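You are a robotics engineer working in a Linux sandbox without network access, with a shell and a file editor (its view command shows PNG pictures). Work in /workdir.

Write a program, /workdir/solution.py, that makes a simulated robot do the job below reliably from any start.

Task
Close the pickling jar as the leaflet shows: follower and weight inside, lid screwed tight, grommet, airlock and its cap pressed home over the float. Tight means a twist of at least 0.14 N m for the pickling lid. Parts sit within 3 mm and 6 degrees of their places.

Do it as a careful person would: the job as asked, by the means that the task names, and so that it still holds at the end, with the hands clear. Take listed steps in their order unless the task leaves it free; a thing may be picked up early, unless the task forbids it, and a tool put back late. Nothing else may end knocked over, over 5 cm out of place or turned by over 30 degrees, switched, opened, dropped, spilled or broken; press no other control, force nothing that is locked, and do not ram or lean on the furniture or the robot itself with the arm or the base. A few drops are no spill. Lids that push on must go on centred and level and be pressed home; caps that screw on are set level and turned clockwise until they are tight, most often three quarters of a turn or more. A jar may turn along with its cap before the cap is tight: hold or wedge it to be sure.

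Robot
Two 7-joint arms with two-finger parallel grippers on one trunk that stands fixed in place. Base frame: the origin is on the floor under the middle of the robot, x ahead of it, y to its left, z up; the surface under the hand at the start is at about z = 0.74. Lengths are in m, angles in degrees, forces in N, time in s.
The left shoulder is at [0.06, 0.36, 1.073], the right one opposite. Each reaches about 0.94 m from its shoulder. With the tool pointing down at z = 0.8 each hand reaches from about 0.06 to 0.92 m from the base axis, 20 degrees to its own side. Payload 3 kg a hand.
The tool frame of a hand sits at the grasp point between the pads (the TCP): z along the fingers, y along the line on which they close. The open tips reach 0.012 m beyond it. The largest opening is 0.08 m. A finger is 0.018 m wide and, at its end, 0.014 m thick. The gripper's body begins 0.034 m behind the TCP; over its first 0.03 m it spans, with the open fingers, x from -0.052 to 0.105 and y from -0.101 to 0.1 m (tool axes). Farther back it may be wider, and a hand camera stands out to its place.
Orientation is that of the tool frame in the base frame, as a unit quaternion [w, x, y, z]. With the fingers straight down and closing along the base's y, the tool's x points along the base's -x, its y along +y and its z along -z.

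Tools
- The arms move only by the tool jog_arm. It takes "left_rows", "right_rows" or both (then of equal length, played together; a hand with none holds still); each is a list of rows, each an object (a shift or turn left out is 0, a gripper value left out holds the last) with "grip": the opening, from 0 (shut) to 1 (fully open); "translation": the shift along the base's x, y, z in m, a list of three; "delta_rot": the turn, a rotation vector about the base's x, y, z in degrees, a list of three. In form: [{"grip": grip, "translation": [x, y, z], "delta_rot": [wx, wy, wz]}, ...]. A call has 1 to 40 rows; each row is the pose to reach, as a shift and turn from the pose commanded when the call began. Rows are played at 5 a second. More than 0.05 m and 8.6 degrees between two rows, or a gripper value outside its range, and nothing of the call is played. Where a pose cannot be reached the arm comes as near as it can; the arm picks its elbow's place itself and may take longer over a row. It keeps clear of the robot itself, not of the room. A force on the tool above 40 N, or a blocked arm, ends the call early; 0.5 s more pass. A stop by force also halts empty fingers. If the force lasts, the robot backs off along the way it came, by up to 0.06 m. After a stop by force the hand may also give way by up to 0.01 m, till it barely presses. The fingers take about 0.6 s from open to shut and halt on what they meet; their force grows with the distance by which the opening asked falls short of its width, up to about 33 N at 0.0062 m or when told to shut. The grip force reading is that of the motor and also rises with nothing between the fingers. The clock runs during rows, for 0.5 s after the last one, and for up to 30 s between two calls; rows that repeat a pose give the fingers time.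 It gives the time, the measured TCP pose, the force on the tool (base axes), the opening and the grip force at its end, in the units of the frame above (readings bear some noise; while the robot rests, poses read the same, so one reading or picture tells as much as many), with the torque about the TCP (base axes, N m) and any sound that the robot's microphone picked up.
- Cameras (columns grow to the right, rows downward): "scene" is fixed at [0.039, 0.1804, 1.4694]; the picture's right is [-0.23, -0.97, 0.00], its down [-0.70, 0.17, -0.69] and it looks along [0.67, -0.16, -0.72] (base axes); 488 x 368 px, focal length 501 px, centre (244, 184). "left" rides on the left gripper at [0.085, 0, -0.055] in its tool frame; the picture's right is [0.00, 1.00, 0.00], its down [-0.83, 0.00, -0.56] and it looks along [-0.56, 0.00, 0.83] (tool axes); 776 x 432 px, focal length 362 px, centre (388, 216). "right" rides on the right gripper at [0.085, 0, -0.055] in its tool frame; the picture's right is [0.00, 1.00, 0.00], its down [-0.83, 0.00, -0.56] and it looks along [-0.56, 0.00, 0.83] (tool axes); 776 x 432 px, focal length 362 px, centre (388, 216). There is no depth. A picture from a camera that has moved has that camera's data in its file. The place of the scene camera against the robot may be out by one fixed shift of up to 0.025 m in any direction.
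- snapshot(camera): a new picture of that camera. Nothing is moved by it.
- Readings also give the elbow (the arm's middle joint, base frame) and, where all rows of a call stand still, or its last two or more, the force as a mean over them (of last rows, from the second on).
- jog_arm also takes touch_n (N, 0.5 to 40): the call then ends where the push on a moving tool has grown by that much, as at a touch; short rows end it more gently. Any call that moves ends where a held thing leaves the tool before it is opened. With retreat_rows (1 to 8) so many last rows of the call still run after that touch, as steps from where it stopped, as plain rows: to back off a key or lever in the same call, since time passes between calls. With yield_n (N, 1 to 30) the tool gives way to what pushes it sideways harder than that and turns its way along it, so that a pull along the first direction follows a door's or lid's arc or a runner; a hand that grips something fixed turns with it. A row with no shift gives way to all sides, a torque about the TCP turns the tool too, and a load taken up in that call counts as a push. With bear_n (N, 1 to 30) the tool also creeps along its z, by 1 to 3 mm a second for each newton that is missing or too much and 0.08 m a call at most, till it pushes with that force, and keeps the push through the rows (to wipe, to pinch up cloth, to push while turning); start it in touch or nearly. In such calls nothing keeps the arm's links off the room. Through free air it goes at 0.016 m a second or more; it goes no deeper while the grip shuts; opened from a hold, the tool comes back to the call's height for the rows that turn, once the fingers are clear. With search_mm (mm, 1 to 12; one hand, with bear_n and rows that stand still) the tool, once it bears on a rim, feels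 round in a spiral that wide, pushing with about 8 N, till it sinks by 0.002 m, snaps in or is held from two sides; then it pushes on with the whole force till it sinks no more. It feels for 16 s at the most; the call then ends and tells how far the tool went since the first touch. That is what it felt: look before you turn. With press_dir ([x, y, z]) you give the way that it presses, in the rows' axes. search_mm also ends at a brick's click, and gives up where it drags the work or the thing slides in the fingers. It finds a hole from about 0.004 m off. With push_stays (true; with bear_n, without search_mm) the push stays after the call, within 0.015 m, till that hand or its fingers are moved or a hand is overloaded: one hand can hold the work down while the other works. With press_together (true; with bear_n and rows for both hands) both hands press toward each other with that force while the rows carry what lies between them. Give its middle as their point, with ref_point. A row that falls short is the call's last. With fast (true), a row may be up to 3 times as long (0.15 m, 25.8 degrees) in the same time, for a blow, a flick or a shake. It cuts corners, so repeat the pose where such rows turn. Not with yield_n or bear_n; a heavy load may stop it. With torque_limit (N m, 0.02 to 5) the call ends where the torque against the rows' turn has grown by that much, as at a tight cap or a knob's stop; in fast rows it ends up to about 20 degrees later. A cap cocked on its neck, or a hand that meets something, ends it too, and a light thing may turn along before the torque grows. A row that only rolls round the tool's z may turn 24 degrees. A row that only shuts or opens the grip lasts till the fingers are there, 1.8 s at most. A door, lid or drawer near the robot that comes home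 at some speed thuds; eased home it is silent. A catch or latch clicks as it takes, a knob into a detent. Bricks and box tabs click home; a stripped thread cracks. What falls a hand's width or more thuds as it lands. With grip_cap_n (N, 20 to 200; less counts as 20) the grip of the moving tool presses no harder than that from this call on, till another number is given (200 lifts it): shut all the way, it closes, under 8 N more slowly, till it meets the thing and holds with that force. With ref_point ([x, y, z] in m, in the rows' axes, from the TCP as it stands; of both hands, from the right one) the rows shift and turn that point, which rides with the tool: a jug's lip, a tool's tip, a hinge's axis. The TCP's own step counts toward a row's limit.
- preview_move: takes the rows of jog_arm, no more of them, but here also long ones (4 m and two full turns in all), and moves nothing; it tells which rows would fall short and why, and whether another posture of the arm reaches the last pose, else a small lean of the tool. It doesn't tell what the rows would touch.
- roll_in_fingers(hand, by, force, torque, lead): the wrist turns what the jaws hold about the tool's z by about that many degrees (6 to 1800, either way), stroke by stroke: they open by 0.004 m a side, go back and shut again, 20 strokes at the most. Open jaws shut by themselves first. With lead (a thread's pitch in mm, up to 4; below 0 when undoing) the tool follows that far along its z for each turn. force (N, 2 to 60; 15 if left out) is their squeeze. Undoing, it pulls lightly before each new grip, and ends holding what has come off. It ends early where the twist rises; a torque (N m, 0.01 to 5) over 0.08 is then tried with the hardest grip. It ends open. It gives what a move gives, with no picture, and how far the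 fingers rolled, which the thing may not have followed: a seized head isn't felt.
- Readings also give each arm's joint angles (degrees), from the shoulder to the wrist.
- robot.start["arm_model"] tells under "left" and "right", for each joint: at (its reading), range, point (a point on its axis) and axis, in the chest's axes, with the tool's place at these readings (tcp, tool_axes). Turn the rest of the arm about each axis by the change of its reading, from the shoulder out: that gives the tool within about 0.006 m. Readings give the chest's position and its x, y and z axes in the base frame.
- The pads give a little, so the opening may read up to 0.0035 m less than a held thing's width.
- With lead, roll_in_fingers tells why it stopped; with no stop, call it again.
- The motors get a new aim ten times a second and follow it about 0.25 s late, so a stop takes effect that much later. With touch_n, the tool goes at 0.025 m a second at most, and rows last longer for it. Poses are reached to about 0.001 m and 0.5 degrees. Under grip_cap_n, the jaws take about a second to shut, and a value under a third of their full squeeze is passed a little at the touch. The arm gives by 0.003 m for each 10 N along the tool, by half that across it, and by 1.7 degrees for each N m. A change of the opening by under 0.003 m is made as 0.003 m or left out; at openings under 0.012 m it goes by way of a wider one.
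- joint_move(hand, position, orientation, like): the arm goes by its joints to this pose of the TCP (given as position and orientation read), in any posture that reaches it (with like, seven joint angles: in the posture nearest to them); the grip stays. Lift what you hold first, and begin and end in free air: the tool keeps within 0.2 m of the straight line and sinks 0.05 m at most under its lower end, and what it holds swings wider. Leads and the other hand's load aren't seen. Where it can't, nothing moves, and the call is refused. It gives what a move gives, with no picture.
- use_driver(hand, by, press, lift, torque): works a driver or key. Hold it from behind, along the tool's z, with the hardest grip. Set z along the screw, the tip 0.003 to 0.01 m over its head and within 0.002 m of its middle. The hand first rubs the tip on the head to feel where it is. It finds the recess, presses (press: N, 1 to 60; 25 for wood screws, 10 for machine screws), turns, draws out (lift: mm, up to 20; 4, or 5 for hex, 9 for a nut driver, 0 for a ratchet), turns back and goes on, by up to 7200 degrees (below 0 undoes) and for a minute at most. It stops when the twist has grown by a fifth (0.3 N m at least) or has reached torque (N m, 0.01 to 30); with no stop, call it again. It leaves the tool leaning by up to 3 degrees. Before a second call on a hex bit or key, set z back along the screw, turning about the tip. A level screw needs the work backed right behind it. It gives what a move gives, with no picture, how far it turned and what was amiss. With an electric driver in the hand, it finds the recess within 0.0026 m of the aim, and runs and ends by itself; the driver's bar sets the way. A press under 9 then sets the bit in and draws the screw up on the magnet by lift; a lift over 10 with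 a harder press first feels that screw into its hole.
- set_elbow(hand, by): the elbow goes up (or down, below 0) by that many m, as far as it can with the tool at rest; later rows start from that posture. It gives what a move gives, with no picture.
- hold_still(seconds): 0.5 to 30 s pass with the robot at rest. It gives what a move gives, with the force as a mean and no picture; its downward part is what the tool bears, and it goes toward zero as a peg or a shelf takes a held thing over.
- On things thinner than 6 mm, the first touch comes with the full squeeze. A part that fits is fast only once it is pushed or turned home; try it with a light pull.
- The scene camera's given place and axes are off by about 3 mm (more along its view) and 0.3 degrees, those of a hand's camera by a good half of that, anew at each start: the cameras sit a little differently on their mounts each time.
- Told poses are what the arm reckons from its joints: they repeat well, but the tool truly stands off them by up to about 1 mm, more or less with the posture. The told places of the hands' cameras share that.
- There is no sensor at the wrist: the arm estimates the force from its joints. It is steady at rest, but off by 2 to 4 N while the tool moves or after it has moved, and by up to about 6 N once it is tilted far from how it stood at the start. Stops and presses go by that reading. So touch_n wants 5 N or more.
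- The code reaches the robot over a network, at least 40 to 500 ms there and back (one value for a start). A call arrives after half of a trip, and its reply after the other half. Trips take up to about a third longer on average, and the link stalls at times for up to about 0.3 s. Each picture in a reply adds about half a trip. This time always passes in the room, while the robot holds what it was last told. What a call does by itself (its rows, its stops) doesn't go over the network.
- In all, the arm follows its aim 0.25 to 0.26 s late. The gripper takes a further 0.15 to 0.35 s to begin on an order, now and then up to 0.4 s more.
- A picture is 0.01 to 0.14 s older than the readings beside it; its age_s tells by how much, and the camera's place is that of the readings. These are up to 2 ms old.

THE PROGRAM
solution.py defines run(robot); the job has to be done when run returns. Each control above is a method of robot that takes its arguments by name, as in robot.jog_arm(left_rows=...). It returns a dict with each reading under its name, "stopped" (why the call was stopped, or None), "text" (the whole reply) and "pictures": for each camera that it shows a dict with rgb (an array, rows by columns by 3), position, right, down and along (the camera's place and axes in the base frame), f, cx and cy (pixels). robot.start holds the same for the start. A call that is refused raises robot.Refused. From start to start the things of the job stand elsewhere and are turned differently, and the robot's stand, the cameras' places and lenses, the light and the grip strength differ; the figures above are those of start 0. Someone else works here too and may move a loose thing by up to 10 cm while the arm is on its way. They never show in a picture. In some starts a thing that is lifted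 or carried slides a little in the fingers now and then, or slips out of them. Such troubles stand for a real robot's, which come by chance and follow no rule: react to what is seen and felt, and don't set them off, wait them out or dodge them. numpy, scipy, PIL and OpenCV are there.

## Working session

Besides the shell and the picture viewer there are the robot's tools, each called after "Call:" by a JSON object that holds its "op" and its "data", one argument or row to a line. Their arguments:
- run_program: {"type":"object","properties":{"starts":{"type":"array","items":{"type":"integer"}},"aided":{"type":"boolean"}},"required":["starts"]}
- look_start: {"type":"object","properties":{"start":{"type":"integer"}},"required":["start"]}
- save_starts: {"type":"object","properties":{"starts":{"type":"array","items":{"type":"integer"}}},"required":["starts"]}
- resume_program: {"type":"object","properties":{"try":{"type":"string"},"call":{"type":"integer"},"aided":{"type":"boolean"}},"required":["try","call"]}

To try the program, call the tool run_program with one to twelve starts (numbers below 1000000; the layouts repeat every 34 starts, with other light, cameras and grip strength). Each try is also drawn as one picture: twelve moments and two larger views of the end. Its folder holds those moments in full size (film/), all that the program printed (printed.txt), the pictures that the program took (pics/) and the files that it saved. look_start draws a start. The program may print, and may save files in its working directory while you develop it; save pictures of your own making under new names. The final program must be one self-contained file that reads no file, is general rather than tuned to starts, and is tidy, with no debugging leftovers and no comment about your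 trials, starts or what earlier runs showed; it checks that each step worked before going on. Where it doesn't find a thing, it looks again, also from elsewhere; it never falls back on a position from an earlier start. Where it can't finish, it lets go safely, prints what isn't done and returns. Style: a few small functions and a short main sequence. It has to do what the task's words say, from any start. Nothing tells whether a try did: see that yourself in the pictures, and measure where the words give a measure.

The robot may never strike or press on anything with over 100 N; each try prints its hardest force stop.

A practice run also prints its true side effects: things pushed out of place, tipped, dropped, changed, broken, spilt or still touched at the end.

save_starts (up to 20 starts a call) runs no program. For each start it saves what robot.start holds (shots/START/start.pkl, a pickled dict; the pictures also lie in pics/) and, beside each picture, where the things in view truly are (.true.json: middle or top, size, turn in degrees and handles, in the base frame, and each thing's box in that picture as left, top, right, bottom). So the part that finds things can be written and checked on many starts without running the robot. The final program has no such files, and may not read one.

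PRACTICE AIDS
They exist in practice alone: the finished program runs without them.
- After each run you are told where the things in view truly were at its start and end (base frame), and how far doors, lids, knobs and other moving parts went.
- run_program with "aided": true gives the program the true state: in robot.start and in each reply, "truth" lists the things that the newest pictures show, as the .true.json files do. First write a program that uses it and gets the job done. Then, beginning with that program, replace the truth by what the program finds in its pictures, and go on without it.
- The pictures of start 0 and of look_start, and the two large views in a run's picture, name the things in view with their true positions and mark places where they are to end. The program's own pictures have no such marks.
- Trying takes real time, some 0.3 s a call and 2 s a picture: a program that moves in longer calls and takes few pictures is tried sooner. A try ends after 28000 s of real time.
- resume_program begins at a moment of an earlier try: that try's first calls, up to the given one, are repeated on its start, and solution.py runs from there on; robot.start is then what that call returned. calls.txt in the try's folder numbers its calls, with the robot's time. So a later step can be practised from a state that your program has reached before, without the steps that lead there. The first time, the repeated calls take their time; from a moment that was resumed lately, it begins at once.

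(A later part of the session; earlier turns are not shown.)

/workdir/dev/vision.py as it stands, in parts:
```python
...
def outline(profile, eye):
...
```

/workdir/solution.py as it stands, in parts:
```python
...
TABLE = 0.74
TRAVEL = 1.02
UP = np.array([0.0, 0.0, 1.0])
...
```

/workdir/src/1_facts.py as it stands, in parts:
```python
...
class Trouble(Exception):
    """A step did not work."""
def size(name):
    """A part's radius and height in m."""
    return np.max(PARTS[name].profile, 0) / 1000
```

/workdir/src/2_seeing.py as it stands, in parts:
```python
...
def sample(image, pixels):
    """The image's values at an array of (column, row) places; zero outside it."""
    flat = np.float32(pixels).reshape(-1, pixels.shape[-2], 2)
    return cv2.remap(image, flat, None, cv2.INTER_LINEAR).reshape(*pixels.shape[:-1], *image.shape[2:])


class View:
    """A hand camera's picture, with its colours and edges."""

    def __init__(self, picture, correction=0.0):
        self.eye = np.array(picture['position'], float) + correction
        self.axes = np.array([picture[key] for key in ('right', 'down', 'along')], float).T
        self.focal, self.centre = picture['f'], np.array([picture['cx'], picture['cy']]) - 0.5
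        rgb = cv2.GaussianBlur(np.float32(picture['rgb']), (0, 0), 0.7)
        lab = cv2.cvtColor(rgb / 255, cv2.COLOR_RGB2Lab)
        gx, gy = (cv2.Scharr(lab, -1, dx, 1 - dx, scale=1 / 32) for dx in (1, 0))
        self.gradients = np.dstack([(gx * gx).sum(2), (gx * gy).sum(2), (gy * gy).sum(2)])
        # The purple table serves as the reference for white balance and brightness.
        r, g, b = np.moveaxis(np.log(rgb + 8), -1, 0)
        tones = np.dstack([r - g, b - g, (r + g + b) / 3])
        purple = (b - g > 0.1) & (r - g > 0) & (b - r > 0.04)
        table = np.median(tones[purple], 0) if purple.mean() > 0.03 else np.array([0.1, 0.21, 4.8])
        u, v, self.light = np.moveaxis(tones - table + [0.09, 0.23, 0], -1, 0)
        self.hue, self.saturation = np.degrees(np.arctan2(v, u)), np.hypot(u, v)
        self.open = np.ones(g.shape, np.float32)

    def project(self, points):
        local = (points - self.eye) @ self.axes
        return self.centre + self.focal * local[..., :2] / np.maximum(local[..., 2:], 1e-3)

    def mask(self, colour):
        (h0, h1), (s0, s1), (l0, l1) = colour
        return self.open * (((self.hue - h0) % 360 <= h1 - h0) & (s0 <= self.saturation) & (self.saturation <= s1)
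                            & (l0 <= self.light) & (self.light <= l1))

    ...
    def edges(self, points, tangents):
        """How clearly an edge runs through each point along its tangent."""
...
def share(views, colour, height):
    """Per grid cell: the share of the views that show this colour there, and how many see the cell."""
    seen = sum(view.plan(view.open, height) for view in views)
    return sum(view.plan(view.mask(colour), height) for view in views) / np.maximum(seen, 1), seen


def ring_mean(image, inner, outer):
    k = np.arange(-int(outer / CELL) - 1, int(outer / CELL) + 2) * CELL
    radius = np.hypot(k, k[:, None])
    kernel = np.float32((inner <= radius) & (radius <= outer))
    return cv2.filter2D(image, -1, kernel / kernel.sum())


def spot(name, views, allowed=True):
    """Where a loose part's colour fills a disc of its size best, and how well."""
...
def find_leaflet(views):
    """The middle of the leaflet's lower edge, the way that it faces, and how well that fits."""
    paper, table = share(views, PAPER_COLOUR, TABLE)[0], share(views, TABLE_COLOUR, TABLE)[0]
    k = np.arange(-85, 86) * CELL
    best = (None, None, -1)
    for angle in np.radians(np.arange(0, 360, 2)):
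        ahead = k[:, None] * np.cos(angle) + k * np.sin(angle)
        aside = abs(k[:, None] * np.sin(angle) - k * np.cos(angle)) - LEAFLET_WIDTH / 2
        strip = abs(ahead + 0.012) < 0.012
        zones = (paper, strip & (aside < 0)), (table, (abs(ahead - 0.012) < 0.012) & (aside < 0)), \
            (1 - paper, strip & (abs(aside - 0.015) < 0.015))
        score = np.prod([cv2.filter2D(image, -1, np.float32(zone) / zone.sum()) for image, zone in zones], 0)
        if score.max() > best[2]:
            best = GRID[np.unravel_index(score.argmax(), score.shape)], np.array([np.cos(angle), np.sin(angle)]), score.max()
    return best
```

```bash
cd /workdir; python3 - <<'EOF'
s=open('src/2_seeing.py').read()
s=s.replace('''        self.open = np.ones(g.shape, np.float32)
''','''        self.open = np.ones(g.shape, np.float32)
        for points in hidden:
            cv2.fillConvexPoly(self.open, self.hull(points), 0)
''').replace("def __init__(self, picture, correction=0.0):","def __init__(self, picture, correction, hidden):")
s=s.replace('''    def mask(self, colour):''','''    def hull(self, points):
        return cv2.convexHull(np.int32(self.project(points).round()))

    def mask(self, colour):''')
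s=s.replace("(1 - paper, strip & (abs(aside - 0.015) < 0.015))","(table + 0.2, strip & (abs(aside - 0.015) < 0.015))")
s+='''def outline(name, eye):
    """Points on a part's edges that can be seen from eye, and their tangents; all in the part's own axes."""
    corners = np.array(PARTS[name].profile) / 1000
    points, tangents = [], []
    for (r0, z0), (r, z), (r1, z1) in zip(np.roll(corners, 1, 0), corners, np.roll(corners, -1, 0)):
        if r > 0 and abs(np.angle(complex(r1 - r, z1 - z) / complex(r - r0, z - z0), deg=True)) > 40:
            a = np.linspace(0, 2 * np.pi, int(30 + 2500 * r), endpoint=False)
            points.append(np.c_[r * np.cos(a), r * np.sin(a), np.full(len(a), z)])
            tangents.append(np.c_[-np.sin(a), np.cos(a), np.zeros(len(a))])
        grazing = (r - (r1 - r) / (z1 - z) * (z - eye[2])) / np.hypot(*eye[:2]) if z1 > z + 0.003 else 2
        if abs(grazing) < 1:
            for a in np.arctan2(eye[1], eye[0]) + np.arccos(grazing) * np.array([1, -1]):
                low, high = np.array([[r * np.cos(a), r * np.sin(a), z], [r1 * np.cos(a), r1 * np.sin(a), z1]])
                points.append(np.linspace(low, high, int((z1 - z) / 0.002) + 2)[1:-1])
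                tangents.append(np.tile((high - low) / np.linalg.norm(high - low), (len(points[-1]), 1)))
    points, tangents = np.vstack(points), np.vstack(tangents)
    solid = cv2.erode(cv2.fillPoly(np.zeros((1500, 500), np.uint8), [np.int32(corners * 1e4)], 1), np.ones((5, 5)))
    rays = (eye - points) / np.linalg.norm(eye - points, axis=1, keepdims=True)
    x, y, z = np.moveaxis(points[:, None] + rays[:, None] * np.arange(0.001, 0.12, 0.001)[:, None], -1, 0)
    seen = ~sample(solid, np.dstack([np.hypot(x, y), z]) * 1e4).any(1)
    return points[seen], tangents[seen]


Match = namedtuple('Match', 'foot turn clarity colour')


def match(name, views, foot, spread, turn=Rot.identity()):
    """Fit a part's edges to the views. spread: how far to search along its x, y, z (mm) and about its y (degrees)."""
    spread, pivot = np.array(spread, float), UP * PARTS[name].grip[1] / 1000
    pixel = 1000 * min(np.linalg.norm(view.eye - foot - pivot) / view.focal for view in views)
    steps = np.array([1.5 * pixel, 1.5 * pixel, 4 * pixel, 3])

    def poses(shifts):
        turns = turn * Rot.from_euler('y', shifts[:, 3:], degrees=True)
        return foot + turn.apply(shifts[:, :3] / 1000 + pivot) - turns.apply(pivot), turns

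    def outlines(shift):
        feet, turns = poses(shift[None])
        return [outline(name, turns[0].inv().apply(view.eye - feet[0])) for view in views]

    def scores(shifts):
        feet, turns = poses(shifts)
        axes = turns.inv().as_matrix()
        return np.mean([view.edges(feet[:, None] + points @ axes, tangents @ axes).mean(1)
                        for view, (points, tangents) in zip(views, shapes)], 0)

    shapes = outlines(np.zeros(4))
    grid = np.stack(np.meshgrid(*[np.arange(-n, n + 1) for n in spread // steps]), -1).reshape(-1, 4) * steps
    rough = np.concatenate([scores(grid[i:i + 1000]) for i in range(0, len(grid), 1000)])
    best, free = grid[rough.argmax()], np.diag(steps)[spread > 0]
    shapes = outlines(best)
    simplex = np.vstack([np.zeros(len(free)), 0.6 * np.eye(len(free))])
    fine = minimize(lambda x: -scores((best + x @ free)[None])[0], simplex[0], method='Nelder-Mead',
                    options=dict(initial_simplex=simplex, xatol=0.02, fatol=1e-3))
    feet, turns = poses((best + fine.x @ free)[None])
    colour = np.mean([coloured(name, view, feet[0] + turns[0].apply(points)) for view, (points, _) in zip(views, shapes)])
    return Match(feet[0], turns[0], -fine.fun, colour)


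def coloured(name, view, points):
    """The share of the picture round these points that has the part's colour."""
    inside = cv2.fillConvexPoly(np.zeros_like(view.open), view.hull(points), 1)
    return (inside * view.mask(PARTS[name].colour)).sum() / max((inside * view.open).sum(), 1)


'''
open('src/2_seeing.py','w').write(s)
EOF
cat > src/3_moving.py <<'EOF'
# ---------------------------------------------------------------- moving

def attitude(yaw, tilt=0.0):
    """The tool pointing down, its camera looking along yaw; tilt raises the camera's side."""
    return Rot.from_euler('yz', [180 + tilt, yaw], degrees=True)


def box(x, y, z, step=0.012):
    return np.stack(np.meshgrid(*[np.linspace(a, b, int((b - a) / step) + 2) for a, b in (x, y, z)]), -1).reshape(-1, 3)


def fingers(opening):
    """Points on the fingers in tool axes: tip and shank of each."""
    half = opening / 2
    tip = box((-0.01, 0.01), (half, half + 0.015), (-0.006, 0.013))
    shank = np.vstack([tip[tip[:, 2] < 0], box((-0.012, 0.012), (half + 0.005, half + 0.034), (-0.034, -0.028))])
    return [piece * [1, side, 1] for side in (1, -1) for piece in (tip, shank)]


PAD, TIP = 0.0035, 0.0125  # the pads' middle and the finger tips, beyond the TCP
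HAND = np.vstack([box((-0.023, 0.023), (-0.104, 0.104), (-0.045, -0.034)),
                  box((-0.034, 0.034), (-0.104, 0.104), (-0.125, -0.07), 0.02),
                  box((-0.054, -0.03), (-0.015, 0.015), (-0.082, -0.044), 0.02),
                  box((0.074, 0.112), (-0.015, 0.015), (-0.084, -0.047), 0.02)])


class Arm:
    """One arm: its readings, its moves and its camera."""

    def __init__(self, robot, side):
        start, model = robot.start, robot.start['arm_model'][side]
        self.robot, self.side = robot, side
        self.shoulder = np.array(start['chest position']) + np.array(model['point'][1]) @ np.array(start['chest axes'])
        sense = np.sign(model['axis'][6][2])
        self.rolls = np.sort(sense * np.array(model['range'][6])) + [20, -20]
        self.yaw = self.bearing(start[side + '_position']) + sense * model['at'][6]
        self.correction, self.calibrated, self.holding = np.zeros(3), False, None
        self.read(start)

    def bearing(self, point):
        return np.degrees(np.arctan2(point[1] - self.shoulder[1], point[0] - self.shoulder[0]))

    def read(self, reply):
        self.pos, self.force, self.torque, self.width, quaternion = (
            np.array(reply[f'{self.side}_{key}']) for key in ('position', 'force', 'wrist_torque', 'width', 'orientation'))
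        self.turn = Rot.from_quat(np.roll(quaternion, -1))
        x, y, _ = self.turn.as_matrix().T
        self.yaw += (np.degrees(np.arctan2(-y[0], y[1])) - self.yaw + 180) % 360 - 180
        self.tilt = np.degrees(np.arcsin(x[2]))
        return reply

    def jog(self, rows, **options):
        return self.read(self.robot.jog_arm(**{self.side + '_rows': rows}, **options))

    def move(self, pos, yaw=None, tilt=None, opening=None, step=0.03, **options):
        """Go straight to a pose. Returns why the move was stopped, if it was."""
        turn = np.array([0 if yaw is None else yaw - self.yaw, 0 if tilt is None else tilt - self.tilt])
        shift = np.array(pos) - self.pos
        count = int(max(np.linalg.norm(shift) / step, np.linalg.norm(turn) / 7.5)) + 1
        if count > 40:
            yaw, tilt = [self.yaw, self.tilt] + turn
            return (self.move(self.pos + shift / 2, *([yaw, tilt] - turn / 2), opening, step, **options)
                    or self.move(pos, yaw, tilt, opening, step, **options))
        grip = {} if opening is None else {'grip': min(opening / 0.08, 1.0)}
        rows = [{'translation': list(t * shift), **grip,
                 'delta_rot': list((attitude(*([self.yaw, self.tilt] + t * turn)) * self.turn.inv()).as_rotvec(degrees=True))}
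                for t in np.arange(1, count + 1) / count]
        return self.jog(rows, **options)['stopped']

    def go(self, *pose, **options):
        """A move that must not meet anything."""
        stopped = self.move(*pose, **options)
        if stopped:
            raise Trouble(stopped)

    def rise(self, height=TRAVEL, **options):
        if self.pos[2] < height - 0.005:
            self.go([*self.pos[:2], height], **options)

    def travel(self, pos, yaw, tilt=0.0, opening=None):
        """Go up, across and down to a pose."""
        self.rise()
        self.go([*pos[:2], max(TRAVEL, pos[2])], yaw, tilt, opening)
        if pos[2] < TRAVEL:
            self.go(pos, yaw, tilt, step=0.02)

    def park(self):
        home = self.shoulder + [0.19, 0.06 * np.sign(self.shoulder[1]), 0.23]
        if np.linalg.norm(self.pos - home) > 0.02:
            self.rise(TRAVEL + 0.06)
            self.go(home, 0, 0)

    def grip(self, opening, force=200):
        self.jog([{'grip': min(opening / 0.08, 1.0)}] * 2, grip_cap_n=force)

    def look(self):
        self.read(self.robot.hold_still(seconds=0.5))
        picture = self.robot.snapshot(camera=self.side)['pictures'][self.side]
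        hidden = [self.pos + self.turn.apply(piece) for piece in fingers(self.width)]
        return View(picture, self.turn.apply(self.correction), hidden)

    def links(self, pos, yaw, tilt):
        """Points along the wrist and the arm with their radii, or None where the pose is out of reach."""
        along = attitude(yaw, tilt).apply(UP)
        hub = pos - 0.207 * along
        inward = self.shoulder - hub
        inward -= along * (inward @ along)
        wrist = hub + 0.088 * inward / np.linalg.norm(inward)
        span = self.shoulder - wrist
        stretch = np.linalg.norm(span)
        if stretch > 0.711:
            return None
        forearm = (0.393 ** 2 - 0.327 ** 2 + stretch ** 2) / (2 * stretch)
        rise = UP - span * span[2] / stretch ** 2
        elbow = wrist + span * forearm / stretch + rise / np.linalg.norm(rise) * np.sqrt(max(0.393 ** 2 - forearm ** 2, 0))
        return np.vstack([pos - 0.15 * along, hub, np.linspace(wrist, elbow, 8)]), np.r_[0.05, 0.05, np.full(8, 0.075)]

    def reaches(self, pos, yaw=0.0, tilt=0.0):
        return all(self.links(np.array([*pos[:2], z]), yaw, tilt) for z in (pos[2], TRAVEL))


EOF
cat > src/4_bench.py <<'EOF'
# ---------------------------------------------------------------- knowing where things are

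Grasp = namedtuple('Grasp', 'gap arm yaw tilt')
SURVEY = [((0.40, 0.02, 1.2), -15, 10), ((0.42, 0.04, 1.2), -90, 22), ((0.64, 0.02, 1.17), -90, 22),
          ((0.62, 0.15, 1.17), -140, 15)]
SECOND_SURVEY = [((0.45, -0.1, 1.15), -110, 30), ((0.7, 0.15, 1.12), -60, 15), ((0.45, 0.2, 1.15), -30, 20)]


def resting(name, xy):
    return np.array([*xy[:2], TABLE + PARTS[name].rest / 1000])


def opening_for(name):
    return min(PARTS[name].grip[0] / 1000 + 0.016, 0.08)


def grasp_point(name, foot, yaw, tilt):
    """The TCP for holding an upright part; a tilted pad is raised by what its corner dips."""
    dip = 0.009 * (np.cos(np.radians(tilt)) + abs(np.sin(np.radians(tilt))) - 1)
    return foot + UP * (PARTS[name].grip[1] / 1000 + dip) - attitude(yaw, tilt).apply(UP * PAD)


class Bench:
    """The table as last seen: the feet of the jar and of the loose parts, the leaflet, and what is on the jar."""

    def __init__(self, robot):
        self.arms = [Arm(robot, 'left'), Arm(robot, 'right')]
        self.loose, self.stack, self.feet = list(PARTS), ['jar'], {}
        self.leaflet = self.block = self.bare = None

    def use(self, arm):
        for other in self.arms:
            if other is not arm:
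                other.park()
        return arm

    def seat(self, name):
        return self.feet['jar'] + UP * PARTS[name].seat / 1000

    def survey(self):
        """Look over the whole table, from more places if something is missing."""
        arm, views = self.use(self.arms[0]), []
        arm.rise(TRAVEL + 0.06)
        for stations in (SURVEY, SECOND_SURVEY):
            for station in stations:
                arm.go(*station, opening=0.08)
                views.append(arm.look())
            *leaflet, fit = find_leaflet(views)
            self.leaflet = leaflet if fit > 0.3 else self.leaflet
            self.bare = share(views, TABLE_COLOUR, TABLE)[0]
            self.feet = {}
            self.notice(views)
            if len(self.feet) == len(self.loose) and self.leaflet:
                break
        if 'jar' not in self.feet:
            raise Trouble('the jar is not to be seen')

    def notice(self, views):
        """Note the places of the loose things that these views show; returns their names."""
        allowed, found = np.ones(GRID.shape[:2], bool), []
        if self.leaflet:
            allowed = self.leaflet_gap(np.dstack([GRID, np.full(allowed.shape, TABLE)])) > 0.005
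        for name in sorted(self.loose, key=lambda name: -PARTS[name].colour[1][0]):
            xy, score = spot(name, views, allowed)
            if score > 0.35:
                search = 22 if name == 'jar' else 9
                seen = match(name, views, resting(name, xy), (search, search, 0, 0))
                if seen.clarity > 0.4:
                    self.feet[name] = seen.foot
                    allowed &= np.linalg.norm(GRID - seen.foot[:2], axis=-1) > size(name)[0] + 0.005
                    found.append(name)
        if 'airlock' in found:
            self.block = self.feet['airlock']
        return found

    def leaflet_gap(self, points):
        edge, facing = self.leaflet
        offset, height, lean = points[..., :2] - edge, points[..., 2] - TABLE, np.radians(LEAFLET_LEAN)
        return np.max([offset @ facing * np.cos(lean) + height * np.sin(lean), height - LEAFLET_HEIGHT,
                       abs(offset @ [-facing[1], facing[0]]) - LEAFLET_WIDTH / 2], 0)

    def columns(self, without):
        """The things on the table as upright cylinders: foot, radius, height."""
        things = [(foot, *size(name)) for name, foot in self.feet.items() if name not in (without, 'jar')]
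        if without != 'jar':
            things += [(self.feet['jar'], 0.042, 0.1), (self.feet['jar'], 0.028, 0.14)]
            things += [(self.seat(name), *size(name)) for name in self.stack[1:]]
        return things + ([] if self.block is None else [(self.block, 0.043, 0.016)])

    def gap(self, arm, name, foot, yaw, tilt):
        """The least room round the hand and arm as they take the part there; None if out of reach."""
        pos = grasp_point(name, foot, yaw, tilt)
        if not arm.reaches(pos, yaw, tilt):
            return None
        hand = pos + attitude(yaw, tilt).apply(np.vstack([HAND, *fingers(opening_for(name))]))
        links, radii = arm.links(pos, yaw, tilt)
        points, radii = np.vstack([hand, links]), np.r_[np.zeros(len(hand)), radii]
        gaps = [np.r_[hand[:len(HAND), 2] - TABLE, np.ones(len(points) - len(HAND))]]
        if self.leaflet:
            gaps.append(self.leaflet_gap(points))
        for base, radius, height in self.columns(name):
            out, over = np.linalg.norm(points[:, :2] - base[:2], axis=1) - radius, points[:, 2] - base[2] - height
            gaps.append(np.where((out > 0) & (over > 0), np.hypot(out, over), np.maximum(out, over)))
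        return (np.min(gaps, 0) - radii).min()

    def grasps(self, name, foot, arms, tilts=(0,)):
        """The ways to take a part, the best first."""
        options = []
        for arm in arms:
            for roll in np.arange(arm.rolls[0], arm.rolls[1] + 1, 9):
                for tilt in tilts:
                    gap = self.gap(arm, name, foot, arm.bearing(foot) + roll, tilt)
                    if gap is not None:
                        merit = min(gap, 0.015) + 0.003 * arm.calibrated - 1e-5 * abs(roll) - 1e-4 * abs(tilt) + 0.02 * min(gap, 0.04)
                        options.append((merit, Grasp(gap, arm, arm.bearing(foot) + roll, tilt)))
        return [grasp for _, grasp in sorted(options, key=lambda option: -option[0])]

    def builders(self, jar=None):
        """The arms that can work over the jar with the tool upright."""
        return [arm for arm in self.arms if arm.reaches((self.feet['jar'] if jar is None else jar) + 0.13 * UP)]


EOF
cat > src/5_job.py <<'EOF'
# ---------------------------------------------------------------- handling

ROOM = 0.008
TILTS = (-15, 0, 12, 22, 30, 38)
BASE = dict(follower='jar', weight='follower', lid='jar', grommet='lid', airlock='grommet', float='airlock', cap='airlock')


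def view_jar(bench, arm, roll, height):
    """Look at the jar from a little to its side and from this height over its top; follow it if it was moved."""
    for _ in range(3):
        top = bench.stack[-1]
        foot, yaw = bench.seat(top), arm.bearing(bench.feet['jar']) + roll
        if arm not in bench.builders():
            break
        crown = max(bench.seat(name)[2] + size(name)[1] for name in bench.stack)
        pos = np.array([*foot[:2], crown + height])
        aside = pos - attitude(yaw).apply([0.025, 0, 0])
        pos = aside if arm.reaches(aside) else pos
        (arm.go if np.linalg.norm(arm.pos - pos) < 0.06 else arm.travel)(pos, yaw, 0)
        view = arm.look()
        seen = match(top, [view], foot, (7, 7, 2, 0))
        if seen.clarity > 0.5:
            return view, seen
        if 'jar' not in bench.notice([view]):
            break
    raise Trouble('the jar is not where it was')


def calibrate(bench, arm):
    """Find how the camera sits on its hand, by looking at the jar from four sides."""
    rows, values = [], []
    for roll in np.linspace(*arm.rolls, 4):
        _, seen = view_jar(bench, arm, roll, 0.04)
        rows.append(np.c_[-arm.turn.as_matrix(), np.eye(3)[:, :2]])
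        values.append(seen.foot - [0, 0, bench.seat(bench.stack[-1])[2]])
    solution = np.linalg.lstsq(np.vstack(rows), np.concatenate(values), rcond=None)[0]
    arm.correction, arm.calibrated = arm.correction + solution[:3], True
    bench.feet['jar'] = resting('jar', solution[3:])


def lower(arm, pos, yaw, tilt, approach=0.012):
    """Come down to a pose in shrinking steps, each of which takes out the error left by the last."""
    for height in (approach, 0.5 * approach, 0.2 * approach, 0):
        if arm.move(pos + UP * height, yaw, tilt, step=0.005, touch_n=7):
            return False
    return True


def take(bench, name, grasp):
    """Pick a part up. Returns False, with the hand empty, if it isn't where it was."""
    _, arm, yaw, tilt = grasp
    planned = bench.feet[name]
    bench.use(arm).travel(grasp_point(name, planned, yaw, tilt) + 0.05 * UP, yaw, tilt, opening_for(name))
    view = arm.look()
    seen = match(name, [view], planned, (7, 7, 0, 0))
    if seen.clarity < 0.5 or seen.colour < 0.3:
        if name not in bench.notice([view]):
            bench.survey()
        return False
    if not lower(arm, grasp_point(name, seen.foot, yaw, tilt), yaw, tilt):
        raise Trouble(f'the fingers met something beside the {name}')
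    width = PARTS[name].grip[0] / 1000
    arm.grip(width - 0.003 if name == 'grommet' else 0, 200 if name == 'lid' else 20)
    if abs(arm.width - width) > 0.005:
        raise Trouble(f'the fingers missed the {name}')
    arm.holding = name, arm.turn.inv().apply(seen.foot - arm.pos), tilt
    arm.rise(arm.pos[2] + 0.025, step=0.008)
    return True


def check_hold(arm, view):
    """Measure how the part sits in the fingers now."""
    name, offset, tilt = arm.holding
    upright = arm.turn * attitude(0, tilt).inv()
    seen = match(name, [view], arm.pos + arm.turn.apply(offset), (5, 1.5, 6, 9), upright)
    if seen.clarity < 0.4:
        raise Trouble(f'the {name} has shifted in the fingers')
    tilt -= (upright.inv() * seen.turn).as_rotvec(degrees=True)[1]
    arm.holding = name, arm.turn.inv().apply(seen.foot - arm.pos), tilt


def hand_pose(arm, foot, yaw):
    """The pose in which the held part stands upright at this foot."""
    _, offset, tilt = arm.holding
    return foot - attitude(yaw, tilt).apply(offset), yaw, tilt


def let_go(arm, by=0.012):
    arm.grip(PARTS[arm.holding[0]].grip[0] / 1000 + by)
    arm.holding = None
    arm.rise(arm.pos[2] + 0.035, step=0.008)


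def set_down(bench, arm, foot, yaw):
    name = arm.holding[0]
    arm.travel(*hand_pose(arm, foot + 0.04 * UP, yaw))
    check_hold(arm, arm.look())
    if lower(arm, *hand_pose(arm, foot + 0.003 * UP, yaw)):
        arm.move(*hand_pose(arm, foot - 0.002 * UP, yaw), step=0.001, touch_n=5)
    let_go(arm)
    bench.feet[name] = foot


def free_place(bench, name, grasp):
    """A place on bare table where this grasp can leave the part and an upright hand has room to take it."""
    _, arm, yaw, tilt = grasp
    start = bench.feet[name]
    cells = GRID[::5, ::5][ring_mean(bench.bare, 0, size(name)[0] + 0.02)[::5, ::5] > 0.9]
    for foot, radius, _ in bench.columns(name):
        cells = cells[np.linalg.norm(cells - foot[:2], axis=1) > radius + size(name)[0] + 0.025]
    for xy in sorted(cells, key=lambda xy: np.linalg.norm(xy - start[:2])):
        foot = resting(name, xy)
        way = yaw + arm.bearing(foot) - arm.bearing(start)
        near = [other for other in bench.builders() if np.linalg.norm((foot - other.shoulder)[:2]) < 0.76]
        if near and (bench.gap(arm, name, foot, way, tilt) or 0) > 0.012:
            if any(option.gap > 0.014 for option in bench.grasps(name, foot, near)):
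                return foot, way
    raise Trouble(f'there is no free place for the {name}')


def fetch(bench, name):
    """Get the part into an upright hand that reaches the jar, by way of a better place if need be."""
    for _ in range(6):
        if name not in bench.feet:
            raise Trouble(f'the {name} is not to be seen')
        direct = bench.grasps(name, bench.feet[name], bench.builders())[:1]
        if direct and direct[0].gap > ROOM:
            if not direct[0].arm.calibrated:
                calibrate(bench, bench.use(direct[0].arm))
            if take(bench, name, direct[0]):
                return direct[0].arm
            continue
        slanted = bench.grasps(name, bench.feet[name], bench.arms, TILTS)[:1]
        if not slanted or slanted[0].gap < 0.002:
            break
        place = free_place(bench, name, slanted[0])
        if take(bench, name, slanted[0]):
            set_down(bench, slanted[0].arm, *place)
    raise Trouble(f'the {name} could not be picked up')


def bring_jar_near(bench):
    """Move the jar by its neck just far enough for an upright hand to work over it."""
    for _ in range(3):
        if bench.builders():
            return
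        grasp = bench.grasps('jar', bench.feet['jar'], bench.arms, TILTS)[0]
        arm, foot = grasp.arm, bench.feet['jar']
        inward = np.r_[(arm.shoulder - foot)[:2], 0]
        place = foot + inward * (1 - 0.775 / np.linalg.norm(inward))
        if take(bench, 'jar', grasp):
            lower(arm, *hand_pose(arm, place - 0.002 * UP, grasp.yaw), approach=0.025)
            let_go(arm)
            bench.feet['jar'] = place
    raise Trouble('the jar is out of reach')


# ---------------------------------------------------------------- the job

def line_up(bench, arm, name):
    """Measure the held part and its place in one picture. Returns the place and the hand's yaw."""
    roll = arm.rolls[1] if name == 'lid' else 90 * np.sign(arm.rolls.sum())
    view, top = view_jar(bench, arm, roll, np.linalg.norm(arm.holding[1]) + 0.04)
    check_hold(arm, view)
    base = BASE[name]
    seen = match(base, [view], np.array([*top.foot[:2], bench.seat(base)[2]]), (3, 3, 1, 0))
    bench.feet['jar'] = resting('jar', seen.foot)
    return seen.foot + UP * (PARTS[name].seat - PARTS[base].seat) / 1000, arm.yaw


def drop_in(bench, arm, name, place, yaw):
    """Lower the part till the finger tips are just over the rim round it, and let it go."""
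    rim = place[2] + dict(follower=0.032, weight=0.0287, float=0.035)[name]
    pos, yaw, tilt = hand_pose(arm, place, yaw)
    if not lower(arm, np.array([*pos[:2], rim + TIP + 0.002]), yaw, tilt, approach=0.022):
        raise Trouble(f'the {name} caught on the way in')
    let_go(arm)


def screw_on(bench, arm, name, place, yaw):
    lower(arm, *hand_pose(arm, place + 0.015 * UP, yaw))
    arm.move(*hand_pose(arm, place + 0.004 * UP, yaw), step=0.002, touch_n=6)
    for _ in range(48):
        if arm.yaw - 15 < arm.bearing(arm.pos) + arm.rolls[0]:
            arm.grip(0.076)
            arm.go(arm.pos, arm.bearing(arm.pos) + arm.rolls[1], 0)
            arm.grip(0)
        arm.jog([{'delta_rot': [0, 0, -a]} for a in (5, 10, 15, 15, 15, 15)], bear_n=15)
        if arm.torque[2] > 0.38:
            break
    let_go(arm)


def push_on(bench, arm, name, place, yaw):
    entry = dict(grommet=0.009, airlock=0.017, cap=0.011)[name]
    lower(arm, *hand_pose(arm, place + entry * UP, yaw))
    arm.move(*hand_pose(arm, place - 0.002 * UP, yaw), step=0.002, touch_n=6)
    let_go(arm)
    top = place + UP * (size(name)[1] + TIP)
    arm.go(top + 0.025 * UP, yaw, 0, opening=0.02 if name == 'airlock' else 0)
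    lower(arm, top + 0.006 * UP, yaw, 0)
    arm.move(top - 0.004 * UP, yaw, 0, step=0.002, touch_n=6)
    for force in (15, 30):
        arm.jog([{}] * 6, bear_n=force)
    arm.rise(arm.pos[2] + 0.035, step=0.008)


STEPS = dict(follower=drop_in, weight=drop_in, lid=screw_on, grommet=push_on, airlock=push_on, float=drop_in, cap=push_on)


def run(robot):
    bench = Bench(robot)
    try:
        bench.survey()
        bring_jar_near(bench)
        for name, step in STEPS.items():
            arm = fetch(bench, name)
            step(bench, arm, name, *line_up(bench, arm, name))
            bench.loose.remove(name)
            del bench.feet[name]
            bench.stack.append(name)
            view_jar(bench, arm, arm.yaw - arm.bearing(arm.pos), 0.04)
    except Trouble as trouble:
        print('Not done:', trouble)
    for arm in bench.arms:
        arm.park()
EOF
cat > dev/dbg.py <<'EOF'


# ======== development wrapper ========
import pickle as _pickle, time as _time, traceback as _tb
_LOG = open('log.txt', 'w'); _T = {}; _N = [0]; _PIC = []
_NAMES = dict(jar='pickling jar', follower='pickle follower', weight='pickling weight', lid='pickling lid', grommet='rubber grommet', airlock='airlock', float='airlock float', cap='airlock cap', block='drying block')
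def _p(*a): print(*a, file=_LOG, flush=True)
def _upd(o):
    for t in o.get('truth', []):
        for k, n in _NAMES.items():
            if t['name'] == n: _T[k] = t
class _Robot:
    def __init__(s, r): s._r, s.start, s.Refused = r, r.start, r.Refused; _upd(r.start)
    def __getattr__(s, f):
        def call(**k):
            o = getattr(s._r, f)(**k); _N[0] += 1; _upd(o)
            extra = [l for l in o['text'].split('\n') if not l.startswith(('clock', 'left_', 'right_', 'chest')) and 'joints allow' not in l]
            if f == 'snapshot': _p(f'#{_N[0]} snap'); return o
            if f == 'hold_still' and not extra: return o
            side = 'right' if 'right_rows' in k or k.get('hand') == 'right' else 'left'
            g = lambda key: o[f'{side}_{key}']
            m = Rot.from_quat(np.roll(g('orientation'), -1)).as_matrix()
            opts = {a: b for a, b in k.items() if 'rows' not in a}
            _p(f'#{_N[0]} {o["clock"]:.1f} {side[0]} {g("position")} yaw {np.degrees(np.arctan2(-m[0,1], m[1,1])):.1f} tilt {np.degrees(np.arcsin(m[2,0])):.1f},{np.degrees(np.arcsin(m[2,1])):.1f} F {g("force")} Tz {g("wrist_torque")[2]} w {g("width")} g {g("grasp_force")}', opts or '', *[e[:260] for e in extra])
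            return o
        return call
def _wrap(name, show=None):
    f = globals().get(name)
    if f is None: return
    def g(*a, **k):
        if not show: _p('>>', name, *[x for x in a if isinstance(x, str)], *[f'gap {x.gap*1000:.0f} {x.arm.side} yaw {x.yaw:.0f} tilt {x.tilt}' for x in a if isinstance(x, Grasp)])
        try: r = f(*a, **k)
        except Trouble as t:
            if not getattr(t, 'seen', 0): _p('!! TROUBLE', name, t); t.seen = 1
            raise
        if show: show(r, *a, **k)
        return r
    globals()[name] = g
    for k, v in STEPS.items():
        if v is f: STEPS[k] = g
def _match(r, name, views, foot, spread, turn=Rot.identity()):
    t = _T.get(name); tr = ''
    if t: tr = f" | truth err {np.round((r.foot + r.turn.apply(UP * size(name)[1] / 2) - t['centre']) * 1000, 1)} tilt {t['tilt']}"
    _p(f'     match {name} x{len(views)} {np.round(r.foot, 4)} d {np.round(turn.inv().apply(r.foot - foot) * 1000, 1)} lean {(turn.inv() * r.turn).as_rotvec(degrees=True)[1]:.1f} clar {r.clarity:.2f} col {r.colour:.2f}{tr}')
_wrap('match', _match)
_wrap('spot', lambda r, name, views, *a: _p(f'     spot {name} x{len(views)} {np.round(r[0], 3)} {r[1]:.2f}'))
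_wrap('find_leaflet', lambda r, *a: _p('     leaflet', r))
for _f in 'calibrate take set_down fetch bring_jar_near line_up drop_in screw_on push_on free_place recover press_home tighten stand_up check_seat'.split(): _wrap(_f)
_wrap('calibrate', lambda r, b, arm: _p('     correction', np.round(arm.correction * 1000, 2)))
_run = run
def run(robot):
    try: _run(_Robot(robot))
    except Exception: _p(_tb.format_exc()); raise
    _p('END', {k: (t['centre'], t['tilt']) for k, t in _T.items()})
EOF
cat > mk.sh <<'EOF'
#!/bin/bash
cd /workdir; cat src/[0-9]_*.py > solution.py; [ "$1" = final ] || cat dev/dbg.py >> solution.py; python3 -m py_compile solution.py
EOF
chmod +x mk.sh; ./mk.sh
```

```text
(no output)
```

Call:
{"op": "run_program", "data": {
  "starts": [51],
  "aided": true
}}

```text
start 51: the program ran to its end; ended at 417 s after 267 calls; force stops 0; side effects: none; picture: runs/015_start51/film.png
truly, at the start (base frame, m): pickling jar middle [0.594, 0.122, 0.81], turned -79.0 degrees; pickle follower middle [0.706, -0.033, 0.755], turned 163.0 degrees; pickling weight middle [0.476, -0.122, 0.749], turned -44.0 degrees; airlock float middle [0.45, -0.031, 0.755], turned -16.0 degrees; pickling lid middle [0.714, 0.122, 0.751], turned -141.0 degrees; rubber grommet middle [0.605, -0.1, 0.749], turned -70.0 degrees; airlock middle [0.364, -0.091, 0.777], turned -144.0 degrees; airlock cap middle [0.447, 0.117, 0.746], turned -124.0 degrees; pickling jar leaflet middle [0.557, -0.294, 0.873], turned -179.0 degrees
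truly, at the end (base frame, m): pickling jar middle [0.599, 0.113, 0.81], turned -98.0 degrees; pickle follower middle [0.6, 0.114, 0.863], turned 63.0 degrees; pickling weight middle [0.6, 0.115, 0.861], turned -117.0 degrees; airlock float middle [0.45, -0.031, 0.755], turned -16.0 degrees; pickling lid middle [0.599, 0.113, 0.883], turned -136.0 degrees; rubber grommet middle [0.605, -0.1, 0.749], turned -70.0 degrees; airlock middle [0.364, -0.091, 0.777], turned -144.0 degrees; airlock cap middle [0.447, 0.117, 0.746], turned -124.0 degrees
Not done: the jar is not where it was
```

```bash
cd /workdir; ls src; grep -n "match\|>>\|spot\|leaflet\|corr\|TROUBLE" runs/015_start51/log.txt | cut -c1-190 | head -80
```

```text
1_facts.py
2_seeing.py
3_moving.py
4_bench.py
5_job.py
10:     leaflet (array([ 0.555, -0.2  ]), array([-0.0348995 ,  0.99939083]), np.float32(0.86006993))
11:     spot float x4 [ 0.453 -0.032] 0.86
12:     match float x4 [ 0.4514 -0.0317  0.74  ] d [-1.6  0.3  0. ] lean 0.0 clar 1.22 col 0.75 | truth err [ 1.4 -0.7  0. ] tilt 0
13:     spot cap x4 [0.45  0.118] 0.96
14:     match cap x4 [0.4484 0.1172 0.74  ] d [-1.6 -0.8  0. ] lean 0.0 clar 1.49 col 0.87 | truth err [1.4 0.2 0.2] tilt 0
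15:     spot grommet x4 [ 0.606 -0.101] 0.88
16:     match grommet x4 [ 0.6069 -0.1007  0.74  ] d [0.9 0.3 0. ] lean 0.0 clar 1.11 col 0.72 | truth err [ 1.9 -0.7  0. ] tilt 0
17:     spot jar x4 [0.591 0.121] 0.79
18:     match jar x4 [0.595  0.1215 0.74  ] d [4.  0.5 0. ] lean 0.0 clar 0.55 col 0.69 | truth err [ 1.  -0.5  0. ] tilt 0
19:     spot weight x4 [ 0.477 -0.122] 0.85
20:     match weight x4 [ 0.4773 -0.1228  0.74  ] d [ 0.3 -0.8  0. ] lean 0.0 clar 1.07 col 0.67 | truth err [ 1.3 -0.8  0. ] tilt 0
21:     spot lid x4 [0.714 0.121] 0.90
22:     match lid x4 [0.7158 0.1208 0.74  ] d [ 1.8 -0.2  0. ] lean 0.0 clar 0.89 col 0.79 | truth err [ 1.8 -1.2  0. ] tilt 0
23:     spot airlock x4 [ 0.366 -0.089] 0.63
24:     match airlock x4 [ 0.3649 -0.0912  0.744 ] d [-1.1 -2.2  0. ] lean 0.0 clar 0.87 col 0.63 | truth err [ 0.9 -0.2  0. ] tilt 0
25:     spot follower x4 [ 0.708 -0.035] 0.86
26:     match follower x4 [ 0.7072 -0.0343  0.74  ] d [-0.8  0.7  0. ] lean 0.0 clar 0.98 col 0.82 | truth err [ 1.2 -1.3  0. ] tilt 0
27:>> bring_jar_near
28:>> fetch follower
29:>> calibrate
33:     match jar x1 [0.5934 0.1231 0.7405] d [-1.6  1.6  0.5] lean 0.0 clar 0.90 col 0.47 | truth err [-0.6  1.1  0.5] tilt 0
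36:     match jar x1 [0.594  0.1219 0.7405] d [-1.   0.4  0.5] lean 0.0 clar 0.71 col 0.61 | truth err [ 0.  -0.1  0.5] tilt 0
39:     match jar x1 [0.5955 0.1229 0.7404] d [0.5 1.4 0.4] lean 0.0 clar 0.68 col 0.59 | truth err [1.5 0.9 0.4] tilt 0
42:     match jar x1 [0.5945 0.124  0.7408] d [-0.5  2.6  0.8] lean 0.0 clar 0.85 col 0.43 | truth err [0.5 2.  0.8] tilt 0
43:     correction [ 1.04 -0.3   0.55]
44:>> take follower gap 46 left yaw -31 tilt 0
49:     match follower x1 [ 0.7062 -0.0325  0.74  ] d [-0.9  1.8  0. ] lean 0.0 clar 1.31 col 0.86 | truth err [0.2 0.5 0. ] tilt 0
56:>> line_up follower
61:     match jar x1 [0.5945 0.1229 0.74  ] d [ 0.1  0.  -0. ] lean 0.0 clar 0.72 col 0.70 | truth err [ 0.5  0.9 -0. ] tilt 0
62:     match follower x1 [0.585  0.1013 0.9209] d [-1.6  0.5  1.1] lean 0.4 clar 0.86 col 0.87 | truth err [1.  1.2 0.9] tilt 0
63:     match jar x1 [0.5945 0.1229 0.74  ] d [ 0. -0. -0.] lean 0.0 clar 0.72 col 0.70 | truth err [ 0.5  0.9 -0. ] tilt 0
64:>> drop_in follower
73:     match follower x1 [0.5955 0.1248 0.8495] d [1.  1.9 1.5] lean 0.0 clar 1.22 col 0.81 | truth err [0.5 1.8 1.5] tilt 0
74:>> fetch weight
75:>> take weight gap 35 left yaw -58 tilt 0
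80:     match weight x1 [ 0.4766 -0.1219  0.74  ] d [-0.8  0.9  0. ] lean 0.0 clar 1.15 col 0.70 | truth err [0.6 0.1 0. ] tilt 0
87:>> line_up weight
92:     match follower x1 [0.5955 0.1248 0.8493] d [1.  1.9 1.3] lean 0.0 clar 1.19 col 0.82 | truth err [0.5 1.8 1.3] tilt 0
93:     match weight x1 [0.5846 0.1008 0.9199] d [-0.1 -0.7  0. ] lean 0.1 clar 1.12 col 0.94 | truth err [-0.4  0.8 -0.1] tilt 1
94:     match follower x1 [0.5954 0.1244 0.8486] d [-0.1 -0.4  0.6] lean 0.0 clar 1.19 col 0.83 | truth err [0.4 1.4 0.6] tilt 0
95:>> drop_in weight
104:     match weight x1 [0.5955 0.1244 0.8521] d [ 0.2 -0.   0.8] lean 0.0 clar 0.84 col 0.72 | truth err [0.5 0.4 0.1] tilt 0
105:>> fetch lid
106:>> take lid gap 9 left yaw -38 tilt 0
111:     match lid x1 [0.7144 0.1227 0.74  ] d [-1.4  2.   0. ] lean 0.0 clar 0.74 col 0.88 | truth err [0.4 0.7 0. ] tilt 0
118:>> line_up lid
123:     match weight x1 [0.5953 0.1239 0.852 ] d [-0.  -0.5  0.7] lean 0.0 clar 0.91 col 0.73 | truth err [ 0.3 -0.1 -0. ] tilt 0
124:     match lid x1 [0.6021 0.1485 0.9216] d [-0.7 -0.1  0.6] lean 0.4 clar 1.10 col 0.79 | truth err [ 0.1 -0.4  0.7] tilt 1
125:     match jar x1 [0.5943 0.123  0.7397] d [-1.1 -0.9 -0.3] lean 0.0 clar 0.87 col 0.22 | truth err [ 0.3  1.  -0.3] tilt 0
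126:>> screw_on lid
299:     match lid x1 [0.5963 0.1163 0.8683] d [ 2.1 -6.7  1.3] lean 0.0 clar 0.42 col 0.92 | truth err [-2.7  3.3 -3.7] tilt 0
300:     spot float x1 [ 0.459 -0.02 ] 0.51
301:     match float x1 [ 0.4552 -0.0286  0.74  ] d [-3.8 -8.6  0. ] lean 0.0 clar 0.22 col 0.75 | truth err [5.2 2.4 0. ] tilt 0
302:     spot cap x1 [0.447 0.118] 0.97
303:     match cap x1 [0.4471 0.1179 0.74  ] d [ 0.1 -0.1  0. ] lean 0.0 clar 1.41 col 0.85 | truth err [0.1 0.9 0.2] tilt 0
304:     spot grommet x1 [ 0.18 -0.5 ] 0.00
305:     spot jar x1 [0.609 0.103] 0.08
306:     spot airlock x1 [0.57  0.217] 0.04
```

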